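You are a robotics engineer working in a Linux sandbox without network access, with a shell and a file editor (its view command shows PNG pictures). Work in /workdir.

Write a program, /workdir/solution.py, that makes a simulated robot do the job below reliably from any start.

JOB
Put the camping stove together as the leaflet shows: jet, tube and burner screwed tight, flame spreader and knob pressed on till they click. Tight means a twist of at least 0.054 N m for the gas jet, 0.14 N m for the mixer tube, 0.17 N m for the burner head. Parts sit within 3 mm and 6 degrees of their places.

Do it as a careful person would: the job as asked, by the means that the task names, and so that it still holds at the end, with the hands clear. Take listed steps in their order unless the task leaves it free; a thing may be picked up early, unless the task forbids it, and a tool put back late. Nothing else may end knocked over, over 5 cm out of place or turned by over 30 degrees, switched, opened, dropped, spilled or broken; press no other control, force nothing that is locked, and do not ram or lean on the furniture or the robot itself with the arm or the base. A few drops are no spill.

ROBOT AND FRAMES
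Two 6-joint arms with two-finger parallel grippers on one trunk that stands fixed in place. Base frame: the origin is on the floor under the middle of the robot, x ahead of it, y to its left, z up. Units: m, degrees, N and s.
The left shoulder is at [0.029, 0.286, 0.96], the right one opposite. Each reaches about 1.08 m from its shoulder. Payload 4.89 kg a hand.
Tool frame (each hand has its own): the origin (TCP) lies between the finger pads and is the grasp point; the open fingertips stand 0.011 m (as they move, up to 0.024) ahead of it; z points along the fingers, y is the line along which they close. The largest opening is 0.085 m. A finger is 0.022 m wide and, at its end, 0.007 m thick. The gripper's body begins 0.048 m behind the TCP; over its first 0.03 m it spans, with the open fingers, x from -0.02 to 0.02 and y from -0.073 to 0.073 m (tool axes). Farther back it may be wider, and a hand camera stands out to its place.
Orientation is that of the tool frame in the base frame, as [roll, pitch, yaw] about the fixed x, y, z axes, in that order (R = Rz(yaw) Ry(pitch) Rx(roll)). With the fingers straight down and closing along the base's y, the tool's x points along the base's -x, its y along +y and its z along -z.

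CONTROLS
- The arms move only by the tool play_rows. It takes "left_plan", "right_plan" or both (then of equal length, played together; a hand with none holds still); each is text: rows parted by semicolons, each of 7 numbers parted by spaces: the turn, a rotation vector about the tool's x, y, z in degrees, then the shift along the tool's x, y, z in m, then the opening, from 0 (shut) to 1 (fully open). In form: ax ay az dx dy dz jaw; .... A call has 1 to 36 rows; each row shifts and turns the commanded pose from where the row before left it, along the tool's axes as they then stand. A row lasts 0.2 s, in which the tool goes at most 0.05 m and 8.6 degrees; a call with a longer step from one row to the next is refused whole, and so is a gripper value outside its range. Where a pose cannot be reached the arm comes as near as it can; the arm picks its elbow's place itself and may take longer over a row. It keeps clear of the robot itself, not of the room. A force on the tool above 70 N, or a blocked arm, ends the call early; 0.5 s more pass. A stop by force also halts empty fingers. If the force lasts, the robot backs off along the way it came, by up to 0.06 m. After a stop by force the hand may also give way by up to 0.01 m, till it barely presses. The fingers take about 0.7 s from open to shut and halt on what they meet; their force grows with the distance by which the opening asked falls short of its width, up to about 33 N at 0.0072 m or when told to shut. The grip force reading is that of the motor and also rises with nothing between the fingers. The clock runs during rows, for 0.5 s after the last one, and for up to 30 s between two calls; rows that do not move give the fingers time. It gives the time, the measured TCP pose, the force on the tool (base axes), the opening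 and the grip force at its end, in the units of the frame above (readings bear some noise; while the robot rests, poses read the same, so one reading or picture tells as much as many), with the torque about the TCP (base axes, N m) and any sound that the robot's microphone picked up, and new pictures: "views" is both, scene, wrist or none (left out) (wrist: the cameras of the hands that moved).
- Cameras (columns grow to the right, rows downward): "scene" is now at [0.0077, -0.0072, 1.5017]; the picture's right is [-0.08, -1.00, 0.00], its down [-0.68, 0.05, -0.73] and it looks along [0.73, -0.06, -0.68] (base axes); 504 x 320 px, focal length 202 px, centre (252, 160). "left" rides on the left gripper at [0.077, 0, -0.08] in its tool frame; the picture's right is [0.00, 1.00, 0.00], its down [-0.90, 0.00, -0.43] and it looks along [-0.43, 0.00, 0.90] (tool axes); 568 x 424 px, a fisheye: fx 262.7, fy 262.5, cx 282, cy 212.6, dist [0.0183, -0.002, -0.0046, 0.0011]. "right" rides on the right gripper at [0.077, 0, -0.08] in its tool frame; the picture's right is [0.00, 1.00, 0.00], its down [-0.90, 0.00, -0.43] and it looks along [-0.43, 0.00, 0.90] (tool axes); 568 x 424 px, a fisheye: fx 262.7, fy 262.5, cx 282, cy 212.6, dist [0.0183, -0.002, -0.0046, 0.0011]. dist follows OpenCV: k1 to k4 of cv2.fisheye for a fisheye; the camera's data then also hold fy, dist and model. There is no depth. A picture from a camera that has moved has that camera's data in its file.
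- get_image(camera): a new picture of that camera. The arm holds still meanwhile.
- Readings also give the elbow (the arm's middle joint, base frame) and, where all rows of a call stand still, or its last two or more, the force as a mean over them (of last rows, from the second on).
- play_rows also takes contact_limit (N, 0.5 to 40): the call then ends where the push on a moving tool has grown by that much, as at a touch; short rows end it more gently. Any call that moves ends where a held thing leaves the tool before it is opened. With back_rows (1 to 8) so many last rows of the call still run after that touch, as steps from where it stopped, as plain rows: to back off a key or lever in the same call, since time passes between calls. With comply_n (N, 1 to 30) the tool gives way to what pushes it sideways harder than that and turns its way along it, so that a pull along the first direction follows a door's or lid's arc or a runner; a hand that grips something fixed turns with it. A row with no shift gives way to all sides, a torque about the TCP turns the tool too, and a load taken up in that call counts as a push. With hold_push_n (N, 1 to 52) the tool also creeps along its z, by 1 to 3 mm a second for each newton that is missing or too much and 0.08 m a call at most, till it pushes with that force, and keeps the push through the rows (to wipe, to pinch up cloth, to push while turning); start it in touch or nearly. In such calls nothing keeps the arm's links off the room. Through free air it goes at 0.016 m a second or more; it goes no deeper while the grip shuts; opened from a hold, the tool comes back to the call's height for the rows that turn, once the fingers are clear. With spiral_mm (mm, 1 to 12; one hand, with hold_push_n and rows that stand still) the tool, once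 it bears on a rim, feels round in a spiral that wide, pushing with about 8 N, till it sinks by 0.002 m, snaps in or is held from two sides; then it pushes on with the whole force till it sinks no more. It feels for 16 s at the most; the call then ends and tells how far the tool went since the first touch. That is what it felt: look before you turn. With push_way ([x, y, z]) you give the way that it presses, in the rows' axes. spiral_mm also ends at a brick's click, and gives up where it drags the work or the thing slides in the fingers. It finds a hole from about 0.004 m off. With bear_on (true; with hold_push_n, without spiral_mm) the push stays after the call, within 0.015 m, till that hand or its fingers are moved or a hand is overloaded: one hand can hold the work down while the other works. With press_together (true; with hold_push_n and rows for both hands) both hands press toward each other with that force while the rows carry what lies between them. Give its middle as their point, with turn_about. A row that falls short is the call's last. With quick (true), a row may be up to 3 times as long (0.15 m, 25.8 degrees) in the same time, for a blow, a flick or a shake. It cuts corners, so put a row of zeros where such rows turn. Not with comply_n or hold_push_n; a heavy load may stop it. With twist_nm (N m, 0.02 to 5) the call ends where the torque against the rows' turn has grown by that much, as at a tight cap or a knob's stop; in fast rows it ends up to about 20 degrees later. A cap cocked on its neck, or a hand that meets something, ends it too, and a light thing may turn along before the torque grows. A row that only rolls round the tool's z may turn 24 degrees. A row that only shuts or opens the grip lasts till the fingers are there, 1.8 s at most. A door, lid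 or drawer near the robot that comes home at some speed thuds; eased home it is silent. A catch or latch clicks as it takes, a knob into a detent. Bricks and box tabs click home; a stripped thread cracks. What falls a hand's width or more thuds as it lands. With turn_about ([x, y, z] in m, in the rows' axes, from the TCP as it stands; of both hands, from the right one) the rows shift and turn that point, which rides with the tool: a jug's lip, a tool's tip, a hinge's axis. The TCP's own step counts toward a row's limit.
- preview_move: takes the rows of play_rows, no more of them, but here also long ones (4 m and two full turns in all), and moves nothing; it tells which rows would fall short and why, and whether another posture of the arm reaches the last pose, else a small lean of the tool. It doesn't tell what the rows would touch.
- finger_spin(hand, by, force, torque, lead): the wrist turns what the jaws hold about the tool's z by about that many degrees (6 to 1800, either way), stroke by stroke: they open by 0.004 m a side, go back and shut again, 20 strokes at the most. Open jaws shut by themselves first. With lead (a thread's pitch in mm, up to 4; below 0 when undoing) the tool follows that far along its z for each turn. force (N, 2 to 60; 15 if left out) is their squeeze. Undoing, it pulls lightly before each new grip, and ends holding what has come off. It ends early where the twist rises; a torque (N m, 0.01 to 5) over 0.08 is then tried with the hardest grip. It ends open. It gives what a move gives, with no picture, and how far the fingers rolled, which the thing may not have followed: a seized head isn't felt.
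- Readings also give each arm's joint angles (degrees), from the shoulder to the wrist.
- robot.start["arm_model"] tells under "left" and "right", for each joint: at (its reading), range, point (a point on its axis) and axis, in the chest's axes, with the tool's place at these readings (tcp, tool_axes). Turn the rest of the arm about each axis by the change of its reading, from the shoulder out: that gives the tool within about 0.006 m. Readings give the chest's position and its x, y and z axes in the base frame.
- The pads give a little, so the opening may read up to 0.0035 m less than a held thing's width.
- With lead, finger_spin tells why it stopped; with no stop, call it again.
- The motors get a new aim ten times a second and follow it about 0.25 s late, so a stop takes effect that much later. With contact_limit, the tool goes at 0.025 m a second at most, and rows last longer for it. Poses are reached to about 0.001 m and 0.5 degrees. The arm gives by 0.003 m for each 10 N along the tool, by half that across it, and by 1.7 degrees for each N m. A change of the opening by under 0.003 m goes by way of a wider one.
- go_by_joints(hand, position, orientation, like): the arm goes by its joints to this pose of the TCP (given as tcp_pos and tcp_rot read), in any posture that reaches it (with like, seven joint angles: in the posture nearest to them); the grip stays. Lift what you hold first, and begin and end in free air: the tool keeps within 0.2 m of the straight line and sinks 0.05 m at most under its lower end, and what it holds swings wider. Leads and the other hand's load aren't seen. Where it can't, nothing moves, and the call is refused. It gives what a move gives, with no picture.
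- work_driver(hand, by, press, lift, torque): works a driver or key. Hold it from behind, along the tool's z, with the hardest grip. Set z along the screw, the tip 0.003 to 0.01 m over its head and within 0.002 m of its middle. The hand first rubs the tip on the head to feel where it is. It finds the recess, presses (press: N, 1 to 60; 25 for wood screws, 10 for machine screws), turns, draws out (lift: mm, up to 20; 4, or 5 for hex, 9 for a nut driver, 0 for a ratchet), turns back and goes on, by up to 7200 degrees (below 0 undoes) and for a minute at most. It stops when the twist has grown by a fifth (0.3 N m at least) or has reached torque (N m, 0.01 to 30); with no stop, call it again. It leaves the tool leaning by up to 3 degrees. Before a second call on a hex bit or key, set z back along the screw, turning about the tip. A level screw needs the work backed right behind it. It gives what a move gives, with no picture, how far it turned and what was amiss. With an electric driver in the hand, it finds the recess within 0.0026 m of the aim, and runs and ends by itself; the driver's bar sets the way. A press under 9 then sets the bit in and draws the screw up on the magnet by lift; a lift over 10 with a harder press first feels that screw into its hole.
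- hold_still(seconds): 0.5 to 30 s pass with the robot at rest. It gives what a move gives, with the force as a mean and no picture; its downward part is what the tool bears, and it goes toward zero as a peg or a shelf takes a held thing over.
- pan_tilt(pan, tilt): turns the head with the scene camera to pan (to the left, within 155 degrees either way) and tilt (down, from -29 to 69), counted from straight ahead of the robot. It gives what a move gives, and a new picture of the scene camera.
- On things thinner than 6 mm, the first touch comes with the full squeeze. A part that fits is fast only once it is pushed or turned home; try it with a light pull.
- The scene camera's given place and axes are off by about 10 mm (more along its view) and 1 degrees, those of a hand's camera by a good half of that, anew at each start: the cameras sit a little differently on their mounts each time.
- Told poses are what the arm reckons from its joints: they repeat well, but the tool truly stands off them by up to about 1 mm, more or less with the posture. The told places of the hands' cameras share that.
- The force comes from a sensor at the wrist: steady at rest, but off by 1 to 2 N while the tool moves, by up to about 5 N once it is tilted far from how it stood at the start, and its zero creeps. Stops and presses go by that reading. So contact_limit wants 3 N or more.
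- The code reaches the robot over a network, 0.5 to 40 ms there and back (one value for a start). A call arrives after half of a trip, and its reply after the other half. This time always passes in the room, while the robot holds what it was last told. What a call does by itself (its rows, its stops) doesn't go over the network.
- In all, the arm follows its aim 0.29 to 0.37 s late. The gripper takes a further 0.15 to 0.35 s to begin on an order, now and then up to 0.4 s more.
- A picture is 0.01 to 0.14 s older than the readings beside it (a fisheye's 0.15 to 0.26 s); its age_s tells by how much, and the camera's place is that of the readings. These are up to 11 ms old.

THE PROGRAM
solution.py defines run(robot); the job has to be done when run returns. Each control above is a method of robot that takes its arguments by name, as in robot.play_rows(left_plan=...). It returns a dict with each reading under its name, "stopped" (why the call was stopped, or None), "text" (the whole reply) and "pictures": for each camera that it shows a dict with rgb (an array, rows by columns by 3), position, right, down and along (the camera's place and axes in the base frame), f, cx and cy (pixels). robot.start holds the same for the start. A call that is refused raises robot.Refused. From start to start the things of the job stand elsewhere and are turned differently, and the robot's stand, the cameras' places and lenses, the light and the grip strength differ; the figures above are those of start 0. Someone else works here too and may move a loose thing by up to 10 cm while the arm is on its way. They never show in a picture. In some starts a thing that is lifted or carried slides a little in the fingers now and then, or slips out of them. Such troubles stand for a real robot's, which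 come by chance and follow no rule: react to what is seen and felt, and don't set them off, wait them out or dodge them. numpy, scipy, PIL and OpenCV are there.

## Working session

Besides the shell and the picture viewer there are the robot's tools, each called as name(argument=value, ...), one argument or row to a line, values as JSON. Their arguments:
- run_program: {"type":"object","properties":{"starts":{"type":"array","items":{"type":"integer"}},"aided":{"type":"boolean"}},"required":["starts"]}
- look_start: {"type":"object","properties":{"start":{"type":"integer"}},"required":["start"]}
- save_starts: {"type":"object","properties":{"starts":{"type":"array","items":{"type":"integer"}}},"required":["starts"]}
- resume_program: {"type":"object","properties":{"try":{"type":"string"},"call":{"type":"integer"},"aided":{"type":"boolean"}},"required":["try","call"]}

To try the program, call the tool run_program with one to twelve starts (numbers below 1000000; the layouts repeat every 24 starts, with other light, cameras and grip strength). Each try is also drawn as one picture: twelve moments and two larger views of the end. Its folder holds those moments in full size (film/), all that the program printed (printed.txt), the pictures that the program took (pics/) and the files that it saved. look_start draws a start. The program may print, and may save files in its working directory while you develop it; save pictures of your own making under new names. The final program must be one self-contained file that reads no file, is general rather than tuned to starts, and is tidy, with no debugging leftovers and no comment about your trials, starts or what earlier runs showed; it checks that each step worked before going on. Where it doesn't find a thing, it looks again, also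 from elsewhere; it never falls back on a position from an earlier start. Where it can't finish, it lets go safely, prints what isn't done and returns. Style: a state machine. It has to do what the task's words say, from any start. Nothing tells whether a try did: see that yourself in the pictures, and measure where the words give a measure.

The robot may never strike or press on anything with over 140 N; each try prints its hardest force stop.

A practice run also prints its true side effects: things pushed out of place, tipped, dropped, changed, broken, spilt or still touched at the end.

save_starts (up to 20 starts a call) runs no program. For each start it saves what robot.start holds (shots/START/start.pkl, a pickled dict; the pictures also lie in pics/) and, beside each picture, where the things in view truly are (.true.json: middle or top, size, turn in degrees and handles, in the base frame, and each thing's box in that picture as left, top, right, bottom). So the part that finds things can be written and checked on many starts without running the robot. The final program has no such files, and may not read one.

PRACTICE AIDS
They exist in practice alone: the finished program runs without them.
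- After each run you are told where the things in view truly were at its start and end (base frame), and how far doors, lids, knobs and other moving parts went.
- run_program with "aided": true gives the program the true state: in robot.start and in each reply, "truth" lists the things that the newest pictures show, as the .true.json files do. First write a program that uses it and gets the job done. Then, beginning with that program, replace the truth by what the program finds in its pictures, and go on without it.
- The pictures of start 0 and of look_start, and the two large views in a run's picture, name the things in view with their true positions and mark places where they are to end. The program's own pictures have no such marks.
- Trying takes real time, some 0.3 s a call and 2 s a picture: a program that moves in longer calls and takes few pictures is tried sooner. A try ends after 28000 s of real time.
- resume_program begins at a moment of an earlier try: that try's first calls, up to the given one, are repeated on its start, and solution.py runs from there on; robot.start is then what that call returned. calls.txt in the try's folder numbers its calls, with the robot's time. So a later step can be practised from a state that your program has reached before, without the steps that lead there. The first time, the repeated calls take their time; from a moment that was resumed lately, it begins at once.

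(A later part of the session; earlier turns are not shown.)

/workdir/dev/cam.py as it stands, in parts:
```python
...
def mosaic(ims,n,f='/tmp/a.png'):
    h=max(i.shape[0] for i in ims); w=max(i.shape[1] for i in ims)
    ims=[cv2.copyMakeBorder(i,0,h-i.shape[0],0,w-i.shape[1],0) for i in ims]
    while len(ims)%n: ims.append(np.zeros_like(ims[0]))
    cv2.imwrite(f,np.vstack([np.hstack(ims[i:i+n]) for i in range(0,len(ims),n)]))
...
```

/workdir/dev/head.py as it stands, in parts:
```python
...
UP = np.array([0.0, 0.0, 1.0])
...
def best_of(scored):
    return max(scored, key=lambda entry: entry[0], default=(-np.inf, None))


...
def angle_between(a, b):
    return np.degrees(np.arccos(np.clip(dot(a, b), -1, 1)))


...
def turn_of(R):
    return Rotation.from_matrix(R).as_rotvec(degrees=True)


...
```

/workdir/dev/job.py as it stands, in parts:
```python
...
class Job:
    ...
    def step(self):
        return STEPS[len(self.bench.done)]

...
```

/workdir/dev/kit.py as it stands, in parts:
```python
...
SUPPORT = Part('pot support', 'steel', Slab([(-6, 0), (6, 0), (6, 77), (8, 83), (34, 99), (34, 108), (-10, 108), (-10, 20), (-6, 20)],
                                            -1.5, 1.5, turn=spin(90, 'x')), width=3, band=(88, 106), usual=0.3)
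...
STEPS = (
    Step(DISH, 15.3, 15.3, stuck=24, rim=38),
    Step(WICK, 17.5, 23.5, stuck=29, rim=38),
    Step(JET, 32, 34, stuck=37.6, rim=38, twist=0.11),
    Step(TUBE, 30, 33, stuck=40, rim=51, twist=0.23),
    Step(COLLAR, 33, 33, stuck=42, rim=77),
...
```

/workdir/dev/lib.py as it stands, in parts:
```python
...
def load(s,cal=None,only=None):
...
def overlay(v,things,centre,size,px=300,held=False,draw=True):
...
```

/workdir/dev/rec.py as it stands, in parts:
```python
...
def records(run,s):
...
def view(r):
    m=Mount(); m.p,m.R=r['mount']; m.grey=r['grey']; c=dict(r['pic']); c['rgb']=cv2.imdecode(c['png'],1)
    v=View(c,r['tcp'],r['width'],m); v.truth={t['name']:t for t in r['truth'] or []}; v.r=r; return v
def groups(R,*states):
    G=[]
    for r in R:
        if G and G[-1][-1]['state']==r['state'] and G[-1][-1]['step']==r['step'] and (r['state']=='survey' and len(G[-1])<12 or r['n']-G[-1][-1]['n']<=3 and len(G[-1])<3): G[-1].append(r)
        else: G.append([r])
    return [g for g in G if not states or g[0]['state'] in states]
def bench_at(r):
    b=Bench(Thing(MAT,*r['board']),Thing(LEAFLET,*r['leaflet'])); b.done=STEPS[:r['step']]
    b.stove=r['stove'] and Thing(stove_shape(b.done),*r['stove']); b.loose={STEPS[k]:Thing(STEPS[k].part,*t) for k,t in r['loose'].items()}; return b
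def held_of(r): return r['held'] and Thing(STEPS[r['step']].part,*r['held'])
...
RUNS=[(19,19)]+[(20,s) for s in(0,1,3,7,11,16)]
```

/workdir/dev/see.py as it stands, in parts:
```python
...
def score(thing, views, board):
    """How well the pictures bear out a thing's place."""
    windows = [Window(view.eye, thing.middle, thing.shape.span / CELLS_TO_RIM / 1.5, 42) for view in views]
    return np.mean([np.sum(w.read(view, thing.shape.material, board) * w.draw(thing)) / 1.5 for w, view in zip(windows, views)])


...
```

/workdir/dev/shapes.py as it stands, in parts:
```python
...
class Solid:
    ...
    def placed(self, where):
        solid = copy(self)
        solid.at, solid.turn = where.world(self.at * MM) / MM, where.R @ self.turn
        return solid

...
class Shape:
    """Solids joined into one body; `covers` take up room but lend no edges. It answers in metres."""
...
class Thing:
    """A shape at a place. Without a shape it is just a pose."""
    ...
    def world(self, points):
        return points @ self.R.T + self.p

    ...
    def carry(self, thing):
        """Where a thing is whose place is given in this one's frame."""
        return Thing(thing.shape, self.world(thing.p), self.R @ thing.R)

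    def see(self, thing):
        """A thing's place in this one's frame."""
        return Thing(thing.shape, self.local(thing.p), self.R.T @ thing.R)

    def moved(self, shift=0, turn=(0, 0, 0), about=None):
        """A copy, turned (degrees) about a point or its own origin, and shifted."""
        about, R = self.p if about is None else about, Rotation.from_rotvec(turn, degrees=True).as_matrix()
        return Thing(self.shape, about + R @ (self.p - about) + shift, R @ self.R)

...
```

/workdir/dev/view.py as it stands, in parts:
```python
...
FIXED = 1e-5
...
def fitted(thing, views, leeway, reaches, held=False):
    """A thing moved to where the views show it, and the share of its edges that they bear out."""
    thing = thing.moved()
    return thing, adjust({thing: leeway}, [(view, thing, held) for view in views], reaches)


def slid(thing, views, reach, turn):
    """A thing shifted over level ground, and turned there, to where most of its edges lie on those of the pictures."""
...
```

View /tmp/a.png

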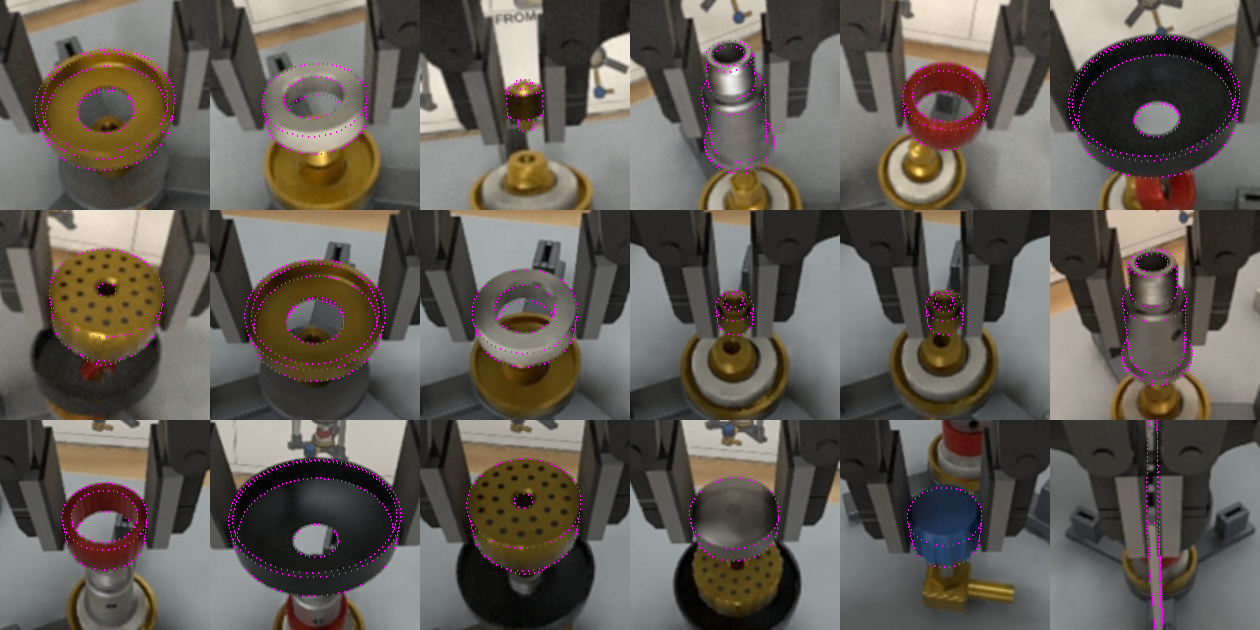

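```bash
cd /workdir/dev; awk '/^@pick #35/{f=1} /^@survey/{f=0} f' ../runs/020_start11/log.txt | cut -c1-260 | head -24; cat > s3.py <<'E'
from rec import *
for run,s in RUNS:
    line=f'{s}:'
    for g in groups(records(run,s),'insert'):
        V=[view(r) for r in g]; h=held_of(g[0])
        if h.shape is SUPPORT and len(sys.argv)>1: continue
        f,sh=fitted(h,V,[.001,.0003,.001,.005,.05,.005],(3,2,2),held=True)
        T=[t for t in V[-1].r['truth'] if t['name']==h.shape.name]; w=V[-1].hand.carry(h); mid=w.middle if h.shape.round else w.world(np.array([.012,0,.054]))
        t=min(T,key=lambda t:np.linalg.norm(t['centre']-mid),default=None)
        d=(f.middle-h.middle)*1000
        line+=f" {h.shape.name[-4:]} {sh:.2f} {d[0]:.1f},{d[1]:.1f},{d[2]:.1f} r{turn_of(f.R@h.R.T)[1]:.0f}"+(" T[%.1f,%.1f,%.1f t%d];"%(*((t['centre']-mid)@V[-1].hand.R*1000),t['tilt']) if t else ';')
    print(line,flush=True)
E
python s3.py
```

```text
@pick #352 wind guard right
  #353 R 725.7 n22  p=0.8984,0.0238,0.8143 r=-179.9,7.8,-155.1 F=1.0,0.4,-0.3 Tz=-0.03 w=0.0692  
  still True 0.74 shown 1.00
  #355 R 727.1 n3  p=0.8984,0.024,0.8071 r=-179.9,7.8,-155.1 F=0.7,0.2,-0.1 Tz=-0.03 w=0.0692  
  #356 R 729.2 n7 cont=7 p=0.8982,0.0241,0.7786 r=-179.9,7.8,-155.1 F=0.2,0.3,0.1 Tz=-0.02 w=0.0692  
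  #357 R 730.5 n1  p=0.8982,0.0241,0.7788 r=-179.9,7.8,-155.1 F=0.9,-0.1,0.0 Tz=-0.02 w=0.0576  
  #358 R 732.3 n5  p=0.8979,0.0239,0.8144 r=-179.9,7.8,-155.1 F=0.7,0.4,-0.8 Tz=-0.04 w=0.0576  
@insert #358 wind guard right
  #359 R 734.7 n29  p=0.8794,-0.0093,0.8286 r=-175.4,6.2,-121.3 F=0.4,-0.1,-0.5 Tz=-0.03 w=0.0496 stopped in row 9 (right hand): the held thing left the tool 
TROUBLE insert right arm: stopped in row 9 (right hand): the held thing left the tool; the commanded pose is now the measured one
@recover #359 wind guard right
  #360 R 735.6 n1  p=0.8795,-0.0085,0.8304 r=-175.5,6.4,-122.1 F=0.6,0.2,-0.3 Tz=-0.03 w=0.0496  
  #361 R 736.9 n1  p=0.8795,-0.0085,0.8305 r=-175.5,6.4,-122.1 F=0.9,0.0,-0.1 Tz=-0.03 w=0.0576  
  #362 R 738.5 n4  p=0.8775,-0.0074,0.8656 r=-175.5,6.4,-122.1 F=0.6,0.5,-0.8 Tz=-0.04 w=0.0576  
19: dish 0.38 0.1,0.1,-0.3 r1 T[-0.1,-0.4,-0.4 t0]; ring 0.32 -0.6,0.1,0.4 r-1 T[0.0,-0.2,-0.6 t0];  jet 0.31 -0.6,-0.4,0.3 r1 T[-0.2,0.2,-0.0 t0]; tube 0.32 -0.9,-0.0,1.2 r1 T[-0.1,-0.4,-0.1 t0]; llar 0.39 -0.4,0.0,0.7 r-2 T[-0.3,-0.2,0.5 t0]; uard 0.36 0.2,-0.0,-0.5 r0 T[-0.2,-0.6,-0.1 t0]; head 0.36 0.1,-0.2,0.0 r2 T[0.5,0.2,0.4 t0]; ader 0.32 -0.4,0.0,0.5 r0 T[-0.2,-0.8,-0.9 t0]; knob 0.30 0.2,-0.1,-1.0 r-1 T[0.1,0.1,-0.9 t0]; port 0.29 -0.8,-0.3,0.6 r1 T[-0.3,-0.1,0.2 t0]; port 0.38 -0.9,-0.1,0.7 r1 T[-0.8,0.1,-0.0 t0]; port 0.39 -0.7,-0.1,0.6 r1 T[-0.1,-0.0,-0.1 t0];
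0: dish 0.37 0.1,-0.1,0.2 r1 T[1.1,0.5,0.5 t2]; ring 0.36 -0.1,-0.0,0.3 r-0 T[0.3,0.9,-0.3 t0];  jet 0.26 -0.5,-0.0,0.9 r0 T[0.3,0.3,1.5 t0]; tube 0.31 0.3,-0.1,-0.2 r1 T[0.3,0.5,0.0 t0]; llar 0.45 0.4,-0.0,-0.0 r-1 T[0.9,0.5,-0.1 t0]; uard 0.40 0.4,-0.0,-1.0 r0 T[0.2,1.0,-0.2 t0]; head 0.37 0.2,-0.1,-0.4 r1 T[0.0,1.2,-0.0 t0]; ader 0.43 -0.3,0.1,0.0 r0 T[0.1,0.9,0.5 t0]; knob 0.30 0.5,-0.0,-0.8 r-1 T[0.6,0.9,0.3 t5]; port 0.43 0.9,-0.2,-0.7 r-1 T[-0.7,-0.4,0.8 t0]; port 0.37 0.8,-0.3,-0.5 r-1 T[0.7,-0.0,0.7 t0]; port 0.44 0.7,-0.2,-1.1 r-1 T[-0.4,0.5,0.8 t0];
1: dish 0.35 -0.2,-0.0,-0.3 r1 T[-0.4,0.7,-1.2 t1]; ring 0.36 -0.3,0.0,0.3 r-1 T[-1.1,0.8,-0.4 t1];  jet 0.27 0.5,0.5,0.7 r2 T[-0.6,0.4,0.7 t1]; tube 0.31 0.5,0.0,-0.3 r0 T[-0.2,0.0,0.5 t0]; llar 0.34 -0.0,0.0,-1.1 r-2 T[-1.2,0.5,-1.1 t2]; uard 0.37 0.3,0.1,-0.9 r0 T[-0.8,0.1,-0.3 t1]; head 0.37 0.1,-0.1,-0.1 r-0 T[-0.5,0.1,-0.9 t0]; ader 0.44 0.2,0.0,0.3 r-0 T[-0.6,0.4,0.1 t1]; knob 0.39 0.3,-0.1,-1.1 r-1 T[-1.2,0.6,-0.6 t0]; port 0.44 -0.3,-0.1,0.1 r0 T[0.2,0.4,-0.6 t0]; port 0.44 -0.1,-0.2,0.5 r0 T[0.7,0.2,4.4 t0]; port 0.46 -1.4,-0.3,0.7 r2 T[-0.3,0.1,0.1 t0];
3: dish 0.39 -0.6,-0.1,0.6 r0 T[0.0,0.6,-0.5 t2]; ring 0.31 -1.0,0.1,0.5 r-2 T[-0.1,-0.1,-1.4 t1];  jet 0.26 -0.8,-0.1,0.1 r-1 T[-0.3,0.8,-1.6 t1]; tube 0.37 -0.3,0.1,0.9 r1 T[0.5,0.5,0.1 t0]; llar 0.41 -0.5,-0.0,0.5 r-2 T[-0.2,0.1,-1.1 t0]; uard 0.36 -0.1,-0.0,-0.5 r0 T[-0.3,0.2,-0.8 t0];
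7: dish 0.38 -0.3,-0.0,0.1 r0 T[-0.3,-0.3,0.1 t0]; ring 0.40 -0.4,-0.1,0.1 r-1 T[0.1,0.7,-0.8 t0];  jet 0.29 -0.1,0.1,0.3 r0 T[0.6,-0.1,-0.1 t1]; tube 0.40 -0.7,0.0,-0.2 r1 T[-0.8,0.0,0.2 t0]; llar 0.36 -0.3,-0.0,0.5 r-2 T[-0.4,0.2,0.2 t0]; uard 0.38 0.2,-0.1,-0.7 r0 T[-0.2,0.4,-0.1 t1]; head 0.34 0.4,-0.0,-0.3 r1 T[0.0,0.2,-0.3 t0];
11: dish 0.41 0.0,0.0,0.1 r-0 T[-0.4,0.7,0.3 t0]; ring 0.36 -0.2,-0.0,0.1 r-1 T[-0.1,0.3,-0.4 t0];  jet 0.25 -0.1,-0.1,0.0 r-2 T[-0.4,0.6,-0.2 t0];  jet 0.24 -0.1,-0.1,0.1 r-0 T[-0.4,0.1,-0.5 t2]; tube 0.38 0.2,0.0,-0.3 r0 T[0.3,0.2,-0.3 t0]; llar 0.45 0.4,-0.0,-0.1 r-1 T[0.4,0.0,-0.1 t0]; uard 0.37 0.6,-0.0,-0.8 r0 T[-0.1,-0.1,-0.5 t0]; head 0.39 0.2,-0.0,-0.1 r1 T[0.0,0.7,-0.6 t0]; ader 0.41 -0.2,0.1,-0.1 r0 T[0.1,0.8,-0.4 t1]; knob 0.27 0.3,-0.0,-0.9 r-0 T[0.1,-0.1,-1.0 t1]; port 0.34 0.6,-0.1,-0.3 r-0 T[0.3,-0.9,0.4 t0]; port 0.31 0.5,-0.2,-0.8 r-0 T[1.2,-0.0,3.2 t1]; port 0.31 -0.1,-0.1,-0.4 r0 T[-0.3,0.3,-0.2 t0];
16: dish 0.32 0.7,0.0,-0.5 r2 T[0.4,-0.5,-0.9 t0]; ring 0.27 -0.4,0.1,0.5 r-1 T[0.2,0.4,-1.0 t0];  jet 0.29 -0.2,0.1,0.3 r-0 T[0.6,-0.3,-0.6 t0]; tube 0.27 0.2,-0.0,0.2 r1 T[1.1,0.2,-1.3 t0]; llar 0.40 -0.3,-0.0,1.2 r-2 T[1.1,0.3,-0.6 t0]; uard 0.36 -0.0,0.0,-0.0 r0 T[0.6,-0.1,-1.4 t0]; head 0.39 0.4,-0.0,-0.3 r1 T[-0.0,0.6,-0.8 t0]; ader 0.44 -0.0,-0.0,-0.3 r0 T[-0.8,-0.1,0.1 t1]; knob 0.33 -0.3,0.1,-1.2 r-2 T[-0.7,0.1,-0.8 t0]; port 0.41 0.4,-0.2,-0.0 r-0 T[-0.6,-0.4,0.2 t0]; port 0.34 0.6,-0.2,-0.4 r-0 T[0.5,0.0,-0.3 t0]; port 0.38 0.4,-0.2,-0.3 r-1 T[-0.8,0.4,0.0 t0];
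```

```bash
cd /workdir/dev; cat > s4.py <<'E'
from rec import *
def seat_fit(b,step,h,V):
    place=step.place(h)
    shape=Shape(*step.part.solids,covers=[so.placed(place.see(Thing(None))) for so in b.stove.shape.bulk])
    t=b.stove.carry(Thing(shape,place.p,place.R))
    f,sh=fitted(t,V,[.0007,.0007,.001,.03,.03,.02],(3,2,2))
    p=t.see(f); th=Thing(step.part,f.p,f.R)
    return sh,p.p*1000,angle_between(p.axis,UP),score(th,V,b.board)/step.part.usual
rows={}
for run,s in RUNS[int(sys.argv[1])::2]:
    G=groups(records(run,s),'check'); prev=None
    for g in G:
        b=bench_at(g[0]); V=[view(r) for r in g]; step=STEPS[g[0]['step']]; k=g[0]['step']
        b.stove.p[2]=b.board.p[2]; b.stove,sh=fitted(slid(b.stove,V,.01,9),V,[0.003,0.003,0.0004,FIXED,FIXED,0.05],(3,2,2))
        second=step.twist and prev and prev[0]==k
        h=step.loose if step.twist and not second else step.seat
        r=seat_fit(b,step,h,V); hi=seat_fit(b,step,h-max(step.stuck-step.loose,5)*.8,V)
        ab=None
        if prev and prev[0]==k-1: pb=prev[1]; pb.stove=pb.stove.carry(Thing(b.stove.shape)); ab=seat_fit(pb,step,h,prev[2])
        rows.setdefault((k,bool(second)),[]).append((s,r,hi,ab)); prev=k,b,V
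pickle.dump(rows,open(f'/tmp/r{sys.argv[1]}.pkl','wb'))
E
export OMP_NUM_THREADS=1 OPENBLAS_NUM_THREADS=1; time (python s4.py 0 > /tmp/o0 2>&1 & python s4.py 1 > /tmp/o1 2>&1; wait); cat /tmp/o0 /tmp/o1; cat > s4p.py <<'E'
import pickle,numpy as np
A,B=[pickle.load(open(f'/tmp/r{i}.pkl','rb')) for i in(0,1)]
for k in sorted(A):
    R=A[k]+B.get(k,[])
    print(k,' '.join(f'{s}:{r[0]:.2f}/{r[3]:.2f} {np.hypot(*r[1][:2]):.1f},{r[1][2]:.1f},{r[2]:.0f};' for s,r,_,_ in R))
    print('     low',' '.join(f'{h[0]:.2f}/{h[1][2]:.1f}' for _,_,h,_ in R),' absent',' '.join(f'{a[0]:.2f}/{a[3]:.2f}' for _,_,_,a in R if a))
E
python s4p.py
```

```text
(0, False) 19:0.44/0.78 0.6,-0.1,1; 1:0.41/0.81 0.4,0.0,0; 7:0.47/0.77 0.5,0.2,1; 16:0.37/0.79 0.6,-0.1,0; 0:0.45/0.81 0.1,-0.0,0; 3:0.41/0.78 0.4,0.0,1; 11:0.50/0.80 0.7,-0.2,0;
     low 0.22/-0.1 0.26/0.7 0.25/0.4 0.24/-0.0 0.27/-0.5 0.22/0.2 0.30/-0.2  absent 
(1, False) 19:0.39/0.71 0.3,0.6,2; 1:0.35/0.92 0.6,0.6,1; 7:0.35/0.96 0.1,0.9,1; 16:0.32/0.77 0.3,0.4,1; 0:0.40/0.85 0.1,0.6,2; 3:0.41/0.71 0.8,0.7,2; 11:0.41/0.86 0.6,0.6,2;
     low 0.19/-0.4 0.19/0.6 0.22/-0.7 0.21/1.7 0.18/-0.4 0.20/0.6 0.27/2.7  absent 0.11/0.15 0.15/0.16 0.08/0.14 0.08/0.16 0.13/0.15 0.13/0.16 0.09/0.16
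(2, False) 19:0.27/0.51 0.1,-0.1,0; 1:0.29/0.62 0.2,-0.2,0; 7:0.29/0.61 0.2,-0.3,0; 16:0.28/0.54 0.1,-0.0,0; 0:0.27/0.62 0.2,0.2,1; 3:0.24/0.49 0.1,0.1,0; 11:0.35/0.66 0.0,-0.4,0;
     low 0.15/0.1 0.19/-0.4 0.18/0.6 0.13/-0.1 0.21/-0.6 0.16/-0.0 0.16/-0.1  absent 0.13/0.05 0.15/0.11 0.12/0.05 0.14/0.11 0.14/0.14 0.14/0.09 0.15/0.08
(2, True) 19:0.24/0.52 0.2,0.1,1; 1:0.24/0.65 0.2,-0.4,0; 7:0.27/0.59 0.4,-0.8,1; 16:0.19/0.57 0.2,0.6,0; 0:0.34/0.58 0.1,1.4,1; 0:0.29/0.61 0.3,-0.2,1; 3:0.20/0.52 0.2,-0.1,0; 11:0.30/0.71 0.2,-0.8,1;
     low 0.18/1.2 0.15/-0.1 0.20/0.9 0.18/1.3 0.17/-0.1 0.17/0.2 0.19/0.9 0.27/0.5  absent 
(3, False) 19:0.34/0.64 0.2,-0.3,0; 1:0.39/0.66 0.0,-0.3,0; 7:0.12/0.31 0.3,0.0,1; 16:0.31/0.63 0.1,-0.3,0; 0:0.37/0.64 0.0,-0.1,0; 3:0.39/0.76 0.1,-0.3,0; 11:0.38/0.70 0.0,-0.2,0;
     low 0.19/1.4 0.22/1.6 0.15/-0.8 0.19/1.4 0.18/1.0 0.21/0.3 0.20/0.8  absent 0.12/0.00 0.09/0.05 0.11/0.06 0.09/0.01 0.12/0.06 0.10/0.02 0.11/0.04
(3, True) 19:0.37/0.66 0.2,-0.4,0; 1:0.39/0.67 0.1,-0.3,0; 7:0.11/0.32 0.2,0.2,0; 7:0.15/0.07 1.2,0.3,1; 16:0.29/0.63 0.1,-0.4,0; 0:0.41/0.74 0.1,2.2,0; 0:0.43/0.74 0.1,-0.6,0; 3:0.36/0.71 0.2,-0.2,0; 11:0.43/0.76 0.0,2.1,0; 11:0.41/0.72 0.1,-0.8,0;
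     low 0.19/0.9 0.19/0.5 0.15/0.2 0.18/0.0 0.16/0.7 0.20/0.1 0.28/1.6 0.21/0.5 0.21/0.4 0.27/1.6  absent 
(4, False) 19:0.40/0.54 0.3,-0.2,0; 1:0.18/0.10 0.6,-0.5,0; 7:0.13/0.12 0.2,-0.6,1; 16:0.41/0.55 0.2,0.1,0; 0:0.48/0.54 0.2,-0.4,0; 3:0.41/0.54 0.3,-0.1,0; 11:0.43/0.53 0.3,-0.3,0;
     low 0.26/0.4 0.12/-0.7 0.21/-0.4 0.23/-0.2 0.27/0.5 0.26/0.7 0.25/-0.1  absent 0.17/0.10 0.21/0.13 0.11/0.29 0.19/0.11 0.19/0.13 0.19/0.14 0.25/0.14
(5, False) 19:0.34/0.88 0.4,-0.9,0; 1:0.46/0.86 0.3,-0.9,0; 7:0.08/0.23 0.2,0.1,1; 16:0.30/0.90 0.4,-0.5,0; 0:0.44/0.88 0.3,-1.0,0; 3:0.31/0.90 0.3,-0.8,0; 11:0.43/0.87 0.5,-1.0,0;
     low 0.17/-2.0 0.20/-2.3 0.09/0.2 0.18/-2.1 0.14/-1.1 0.15/-2.0 0.21/-2.2  absent 0.06/0.06 0.07/0.06 0.07/-0.00 0.06/0.07 0.06/0.04 0.07/0.06 0.07/0.05
(6, False) 19:0.32/0.99 0.1,-0.7,0; 1:0.33/1.04 0.5,-0.6,1; 7:0.12/0.22 0.7,0.4,1; 16:0.34/1.01 0.3,-0.3,0; 0:0.33/1.01 0.1,-0.6,1; 11:0.33/1.01 0.1,-0.9,1;
     low 0.15/-0.0 0.15/-0.1 0.11/0.3 0.13/0.0 0.15/-0.0 0.14/1.4  absent 0.10/0.13 0.08/0.14 0.08/0.01 0.06/0.15 0.06/0.07 0.06/0.09
(6, True) 19:0.24/0.99 0.3,-0.7,1; 1:0.25/1.04 0.3,-0.3,1; 16:0.28/1.03 0.6,-0.2,1; 0:0.26/1.02 0.3,-0.2,0; 11:0.32/1.04 0.2,-0.7,1;
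     low 0.16/-0.1 0.18/-0.3 0.16/-0.2 0.16/-0.5 0.16/1.8  absent 
(7, False) 19:0.41/1.11 0.1,-0.3,0; 1:0.50/1.10 0.2,-0.5,0; 16:0.55/1.06 0.1,-0.1,0; 0:0.52/1.03 0.1,-0.5,0; 11:0.53/1.10 0.0,-0.4,0;
     low 0.18/0.4 0.17/0.2 0.18/-0.7 0.20/0.1 0.21/-1.2  absent 0.16/-0.10 0.15/-0.09 0.15/-0.08 0.16/-0.08 0.15/-0.13
(8, False) 19:0.38/0.92 0.2,0.4,1; 1:0.40/0.97 0.2,0.2,0; 16:0.40/0.94 0.2,0.2,1; 0:0.42/0.93 0.2,-0.2,0; 11:0.42/0.93 0.1,-0.2,1;
     low 0.18/0.6 0.24/1.1 0.26/0.5 0.25/0.6 0.24/0.6  absent 0.13/0.06 0.11/0.06 0.12/0.06 0.11/0.05 0.10/0.04
(9, False) 19:0.19/0.25 0.9,-0.4,0; 1:0.23/0.26 1.2,-0.9,0; 16:0.31/0.34 1.0,1.6,1; 0:0.22/0.26 0.8,-0.5,0; 11:0.33/0.32 0.3,-0.2,1;
     low 0.22/0.1 0.22/0.2 0.30/2.1 0.20/0.2 0.32/1.2  absent 0.03/-0.02 0.05/-0.03 0.05/0.01 0.06/-0.01 0.07/0.03
(10, False) 19:0.27/0.39 1.1,-0.6,0; 1:0.45/0.45 0.1,-1.0,0; 16:0.26/0.36 1.3,-0.8,1; 0:0.29/0.41 1.3,-0.8,0; 11:0.25/0.37 0.6,-0.9,0;
     low 0.21/0.1 0.33/0.1 0.26/0.2 0.27/0.1 0.24/-0.4  absent 0.04/-0.05 0.05/-0.03 0.05/-0.04 0.05/-0.07 0.06/-0.04
(11, False) 19:0.34/0.43 0.6,-0.8,0; 1:0.31/0.40 0.3,-0.1,1; 16:0.25/0.37 1.0,-0.5,0; 0:0.24/0.35 0.7,-0.6,0; 11:0.36/0.41 0.5,0.3,1;
     low 0.26/1.0 0.29/0.9 0.26/0.7 0.22/-0.1 0.30/0.6  absent 0.05/-0.06 0.06/-0.09 0.05/-0.09 0.06/-0.08 0.06/-0.05
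real	1m22.018s
user	2m3.049s
sys	0m16.591s
```

```bash
cd /workdir/dev; awk '/^@insert.*collar/{f=1} /^@pick.*guard/{f=0} f' ../runs/020_start1/log.txt | grep -v 'n3  p' | cut -c1-150 | head -30;  awk '/^@insert.*guard/{f=1} /^@choose/{f=0} f' ../runs/020_start1/log.txt | grep -E 'LOWER|seated'; cat > s2.py <<'E'
from rec import *
ims=[]
for g in groups(records(20,1),'check','insert'):
    if g[0]['step'] in(4,5):
        b=bench_at(g[0])
        for r in g[:3 if g[0]['state']=='check' else 1]: ims.append(overlay(view(r),[],b.stove.p+.045*UP,.11,px=300)); print([(t['centre'],t['tilt']) for t in r['truth'] if t['name']=='air collar'])
mosaic(ims[:8],4)
E
python s2.py
```

```text
@insert #316 air collar left
  #317 L 666.9 n36  p=0.8331,-0.0015,0.8621 r=175.0,3.9,64.1 F=-0.3,0.6,0.3 Tz=-0.02 w=0.0295  
  #318 L 670.2 n13  p=0.8281,-0.0522,0.8673 r=177.4,-2.8,18.6 F=-0.5,-0.6,0.5 Tz=0.01 w=0.0295  
  #320 L 675.7 n23  p=0.8284,-0.0522,0.8671 r=179.9,3.7,158.2 F=-0.2,-0.4,0.1 Tz=0.0 w=0.0295  
  in hand [0. 0. 0.] [0. 0. 0.]
  stove [829.22 -51.88 751.6 ] yaw -1.7 share 0.38 ([0.824, -0.051, 0.77], -92.0)
  #326 L 683.6 n12 cont=5 p=0.8283,-0.0524,0.8366 r=179.9,3.8,158.2 F=-0.2,-0.4,0.6 Tz=0.01 w=0.0292 stopped in row 8 (left hand): TOUCH 
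  LOWER air collar offset [0. 0. 0.] miss [ 0.45 -0.39 25.24] push [ 0.5 -0.9  0.2]
  #327 L 684.7 n2  p=0.8284,-0.0524,0.8589 r=179.9,3.7,158.2 F=-0.1,-0.8,-0.3 Tz=-0.02 w=0.0292  
  #332 L 692.0 n12 cont=5 p=0.8288,-0.052,0.8361 r=179.9,3.7,158.2 F=-0.8,-0.4,0.5 Tz=-0.01 w=0.0292 stopped in row 8 (left hand): TOUCH 
  LOWER air collar offset [0.9 0.  0. ] miss [ 0.91  0.02 24.74] push [-1.2  0.   0.6]
  #333 L 693.1 n2  p=0.8289,-0.052,0.8583 r=179.9,3.7,158.2 F=-0.3,-0.2,-0.1 Tz=-0.02 w=0.0292  
  #335 L 696.9 n12 cont=5 p=0.8278,-0.0515,0.8283 r=-179.8,4.5,158.2 F=-0.5,0.4,0.9 Tz=-0.01 w=0.0292 stopped in row 10 (left hand): TOUCH 
  LOWER air collar offset [0.3 0.  0. ] miss [ 0.2   0.26 16.96] push [-0.4  0.3  1.1]
  #336 L 697.8 n1  p=0.8278,-0.0515,0.8284 r=-179.8,4.4,158.2 F=-0.1,-0.1,-1.7 Tz=-0.01 w=0.0292  
  #337 L 699.1 n1  p=0.8281,-0.0517,0.8297 r=-179.8,4.4,158.2 F=-0.3,0.0,0.0 Tz=-0.01 w=0.0425  
  #338 L 700.9 n5  p=0.828,-0.0517,0.8842 r=-179.8,4.4,158.2 F=-0.1,0.1,0.2 Tz=-0.01 w=0.0425  
@check #338 air collar left
  #339 L 705.5 n19  p=0.8228,-0.0487,0.8611 r=-175.5,-3.8,-82.6 F=-0.8,-0.4,0.4 Tz=0.01 w=0.0853  
  #340 L 707.0 n4  p=0.8228,-0.0487,0.8612 r=-175.5,-3.8,-82.6 F=-0.8,-0.6,0.4 Tz=0.02 w=0.0853  
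  #342 L 709.6 n9  p=0.8227,-0.0485,0.8609 r=-178.9,5.8,157.8 F=-0.1,-0.6,-0.1 Tz=-0.01 w=0.0853  
  #344 L 712.2 n9  p=0.8228,-0.0486,0.8612 r=174.4,-2.2,37.6 F=-0.8,-0.1,0.7 Tz=0.0 w=0.0853  
  stove [829.37 -51.71 751.31] yaw -1.6 share 0.37 ([0.824, -0.051, 0.77], -92.0)
  seated True [[0.83, -0.052, 0.81], 7, [0.8, 0.819]]
@choose #345 wind guard left
  plan rough left c0.3 tilt 4/4 roll 3/-1 open 69/69 held [ 0.87  0.   27.45] to 0
@inspect #345 wind guard left
  #346 L 716.7 n13  p=0.9162,0.1295,0.8296 r=-179.8,0.0,49.8 F=-0.3,-1.0,0.6 Tz=0.0 w=0.0853  
  #347 L 718.2 n4  p=0.9162,0.1295,0.8297 r=-179.8,0.0,49.8 F=-0.6,-1.1,0.1 Tz=-0.01 w=0.0853  
  #349 L 720.8 n9  p=0.9163,0.1294,0.8299 r=-179.8,0.0,170.0 F=-1.1,-1.4,-0.5 Tz=0.0 w=0.0853  
  LOWER wind guard offset [0. 0. 0.] miss [ 0.01 -0.24 -2.19] push [1.2 0.1 0.6]
  seated True [[0.829, -0.052, 0.822], 0, [0.813, 0.831]]
[([0.829, -0.052, 0.848], 9)]
[([0.83, -0.052, 0.81], 7)]
[([0.83, -0.052, 0.81], 7)]
[([0.83, -0.052, 0.81], 7)]
[([0.829, -0.051, 0.791], 0)]
[]
[]
[]
```

View /tmp/a.png

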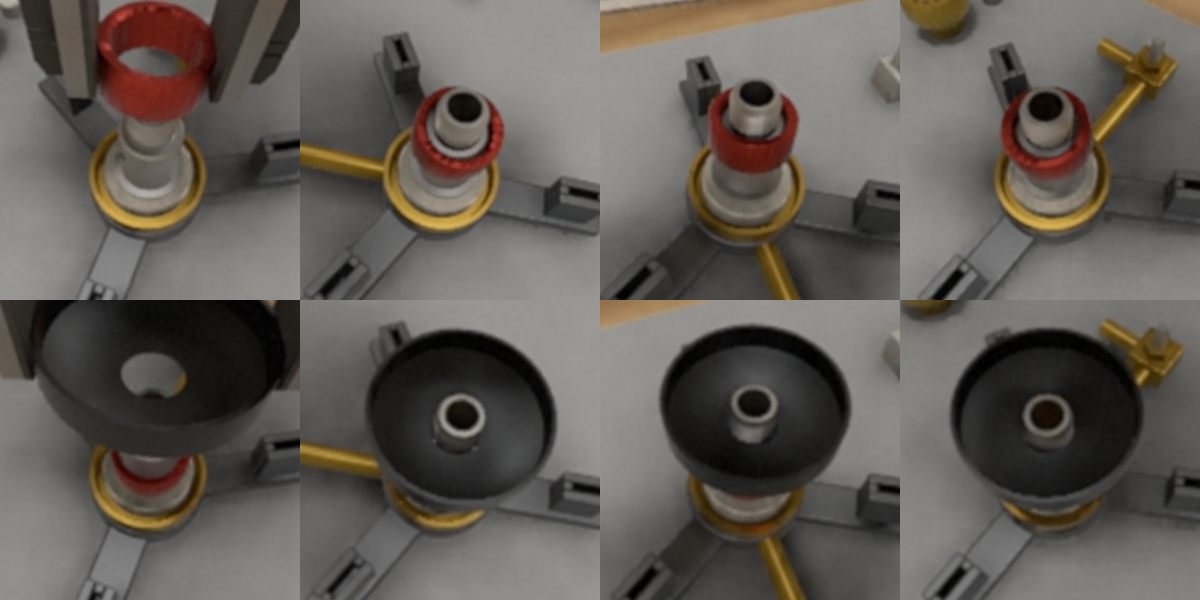

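```bash
cd /workdir/dev; grep -E 'refit|plan' ../runs/020_start1/log.txt | sed -n '14,15p'; cat > s2.py <<'E'
from rec import *
ims=[]
g=[g for g in groups(records(20,1),'insert') if g[0]['step']==4][0]; V=[view(r) for r in g]; h=held_of(g[0])
print([r['truth'] and [t for t in r['truth'] if t['name']=='air collar'] for r in g])
ims.append(overlay(V[1],[h],h.middle,.05,px=330,held=True))
res=[]
for tx,ty in [(0,0),(0,8),(0,-8),(8,0),(-8,0),(0,16),(0,-16)]:
    f,sh=fitted(h.moved(turn=(tx,ty,0),about=h.middle),V,[.001,.0003,.001,.1,.1,.005],(3,2,2),held=True); res.append((sh,f))
    print(tx,ty,'%.3f'%sh,(f.middle-h.middle)*1000,np.degrees(np.cross(h.axis,f.axis)))
f=best_of(res)[1]
ims+= [overlay(v,[f],h.middle,.05,px=330,held=True) for v in V]
mosaic(ims,3)
E
python s2.py
```

```text
  refit True [858.22 209.8  752.44] tilt 30 score 0.92 ([0.858, 0.21, 0.753], 30)
  plan left c0.8 tilt 26/4 roll -84/-1 open 42/42 held [ 0.56  0.   26.94] to 0
[[{'name': 'air collar', 'centre': [0.829, -0.052, 0.848], 'size': [0.03, 0.03, 0.014], 'yaw': -53.0, 'tilt': 9, 'foot_top_z': [0.838, 0.858]}], [{'name': 'air collar', 'centre': [0.831, -0.052, 0.848], 'size': [0.03, 0.03, 0.014], 'yaw': 87.0, 'tilt': 2, 'foot_top_z': [0.84, 0.856]}]]
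0 0 0.370 [ 0.27  0.01 -1.38] [-1.65 -2.01  0.12]
0 8 0.203 [-0.96  0.07  1.08] [-2.37  7.32  0.17]
0 -8 0.302 [ 0.41  0.01 -1.1 ] [-1.04 -4.97  0.07]
8 0 0.165 [ 0.65  0.04 -1.21] [ 6.54 -0.51 -0.46]
-8 0 0.283 [-0.1   0.11 -1.09] [-4.67 -0.56  0.33]
0 16 0.178 [ 0.44 -0.09 -0.87] [ 1.21 13.87 -0.09]
0 -16 0.209 [ 0.12  0.01 -0.41] [ -1.18 -11.41   0.08]
```

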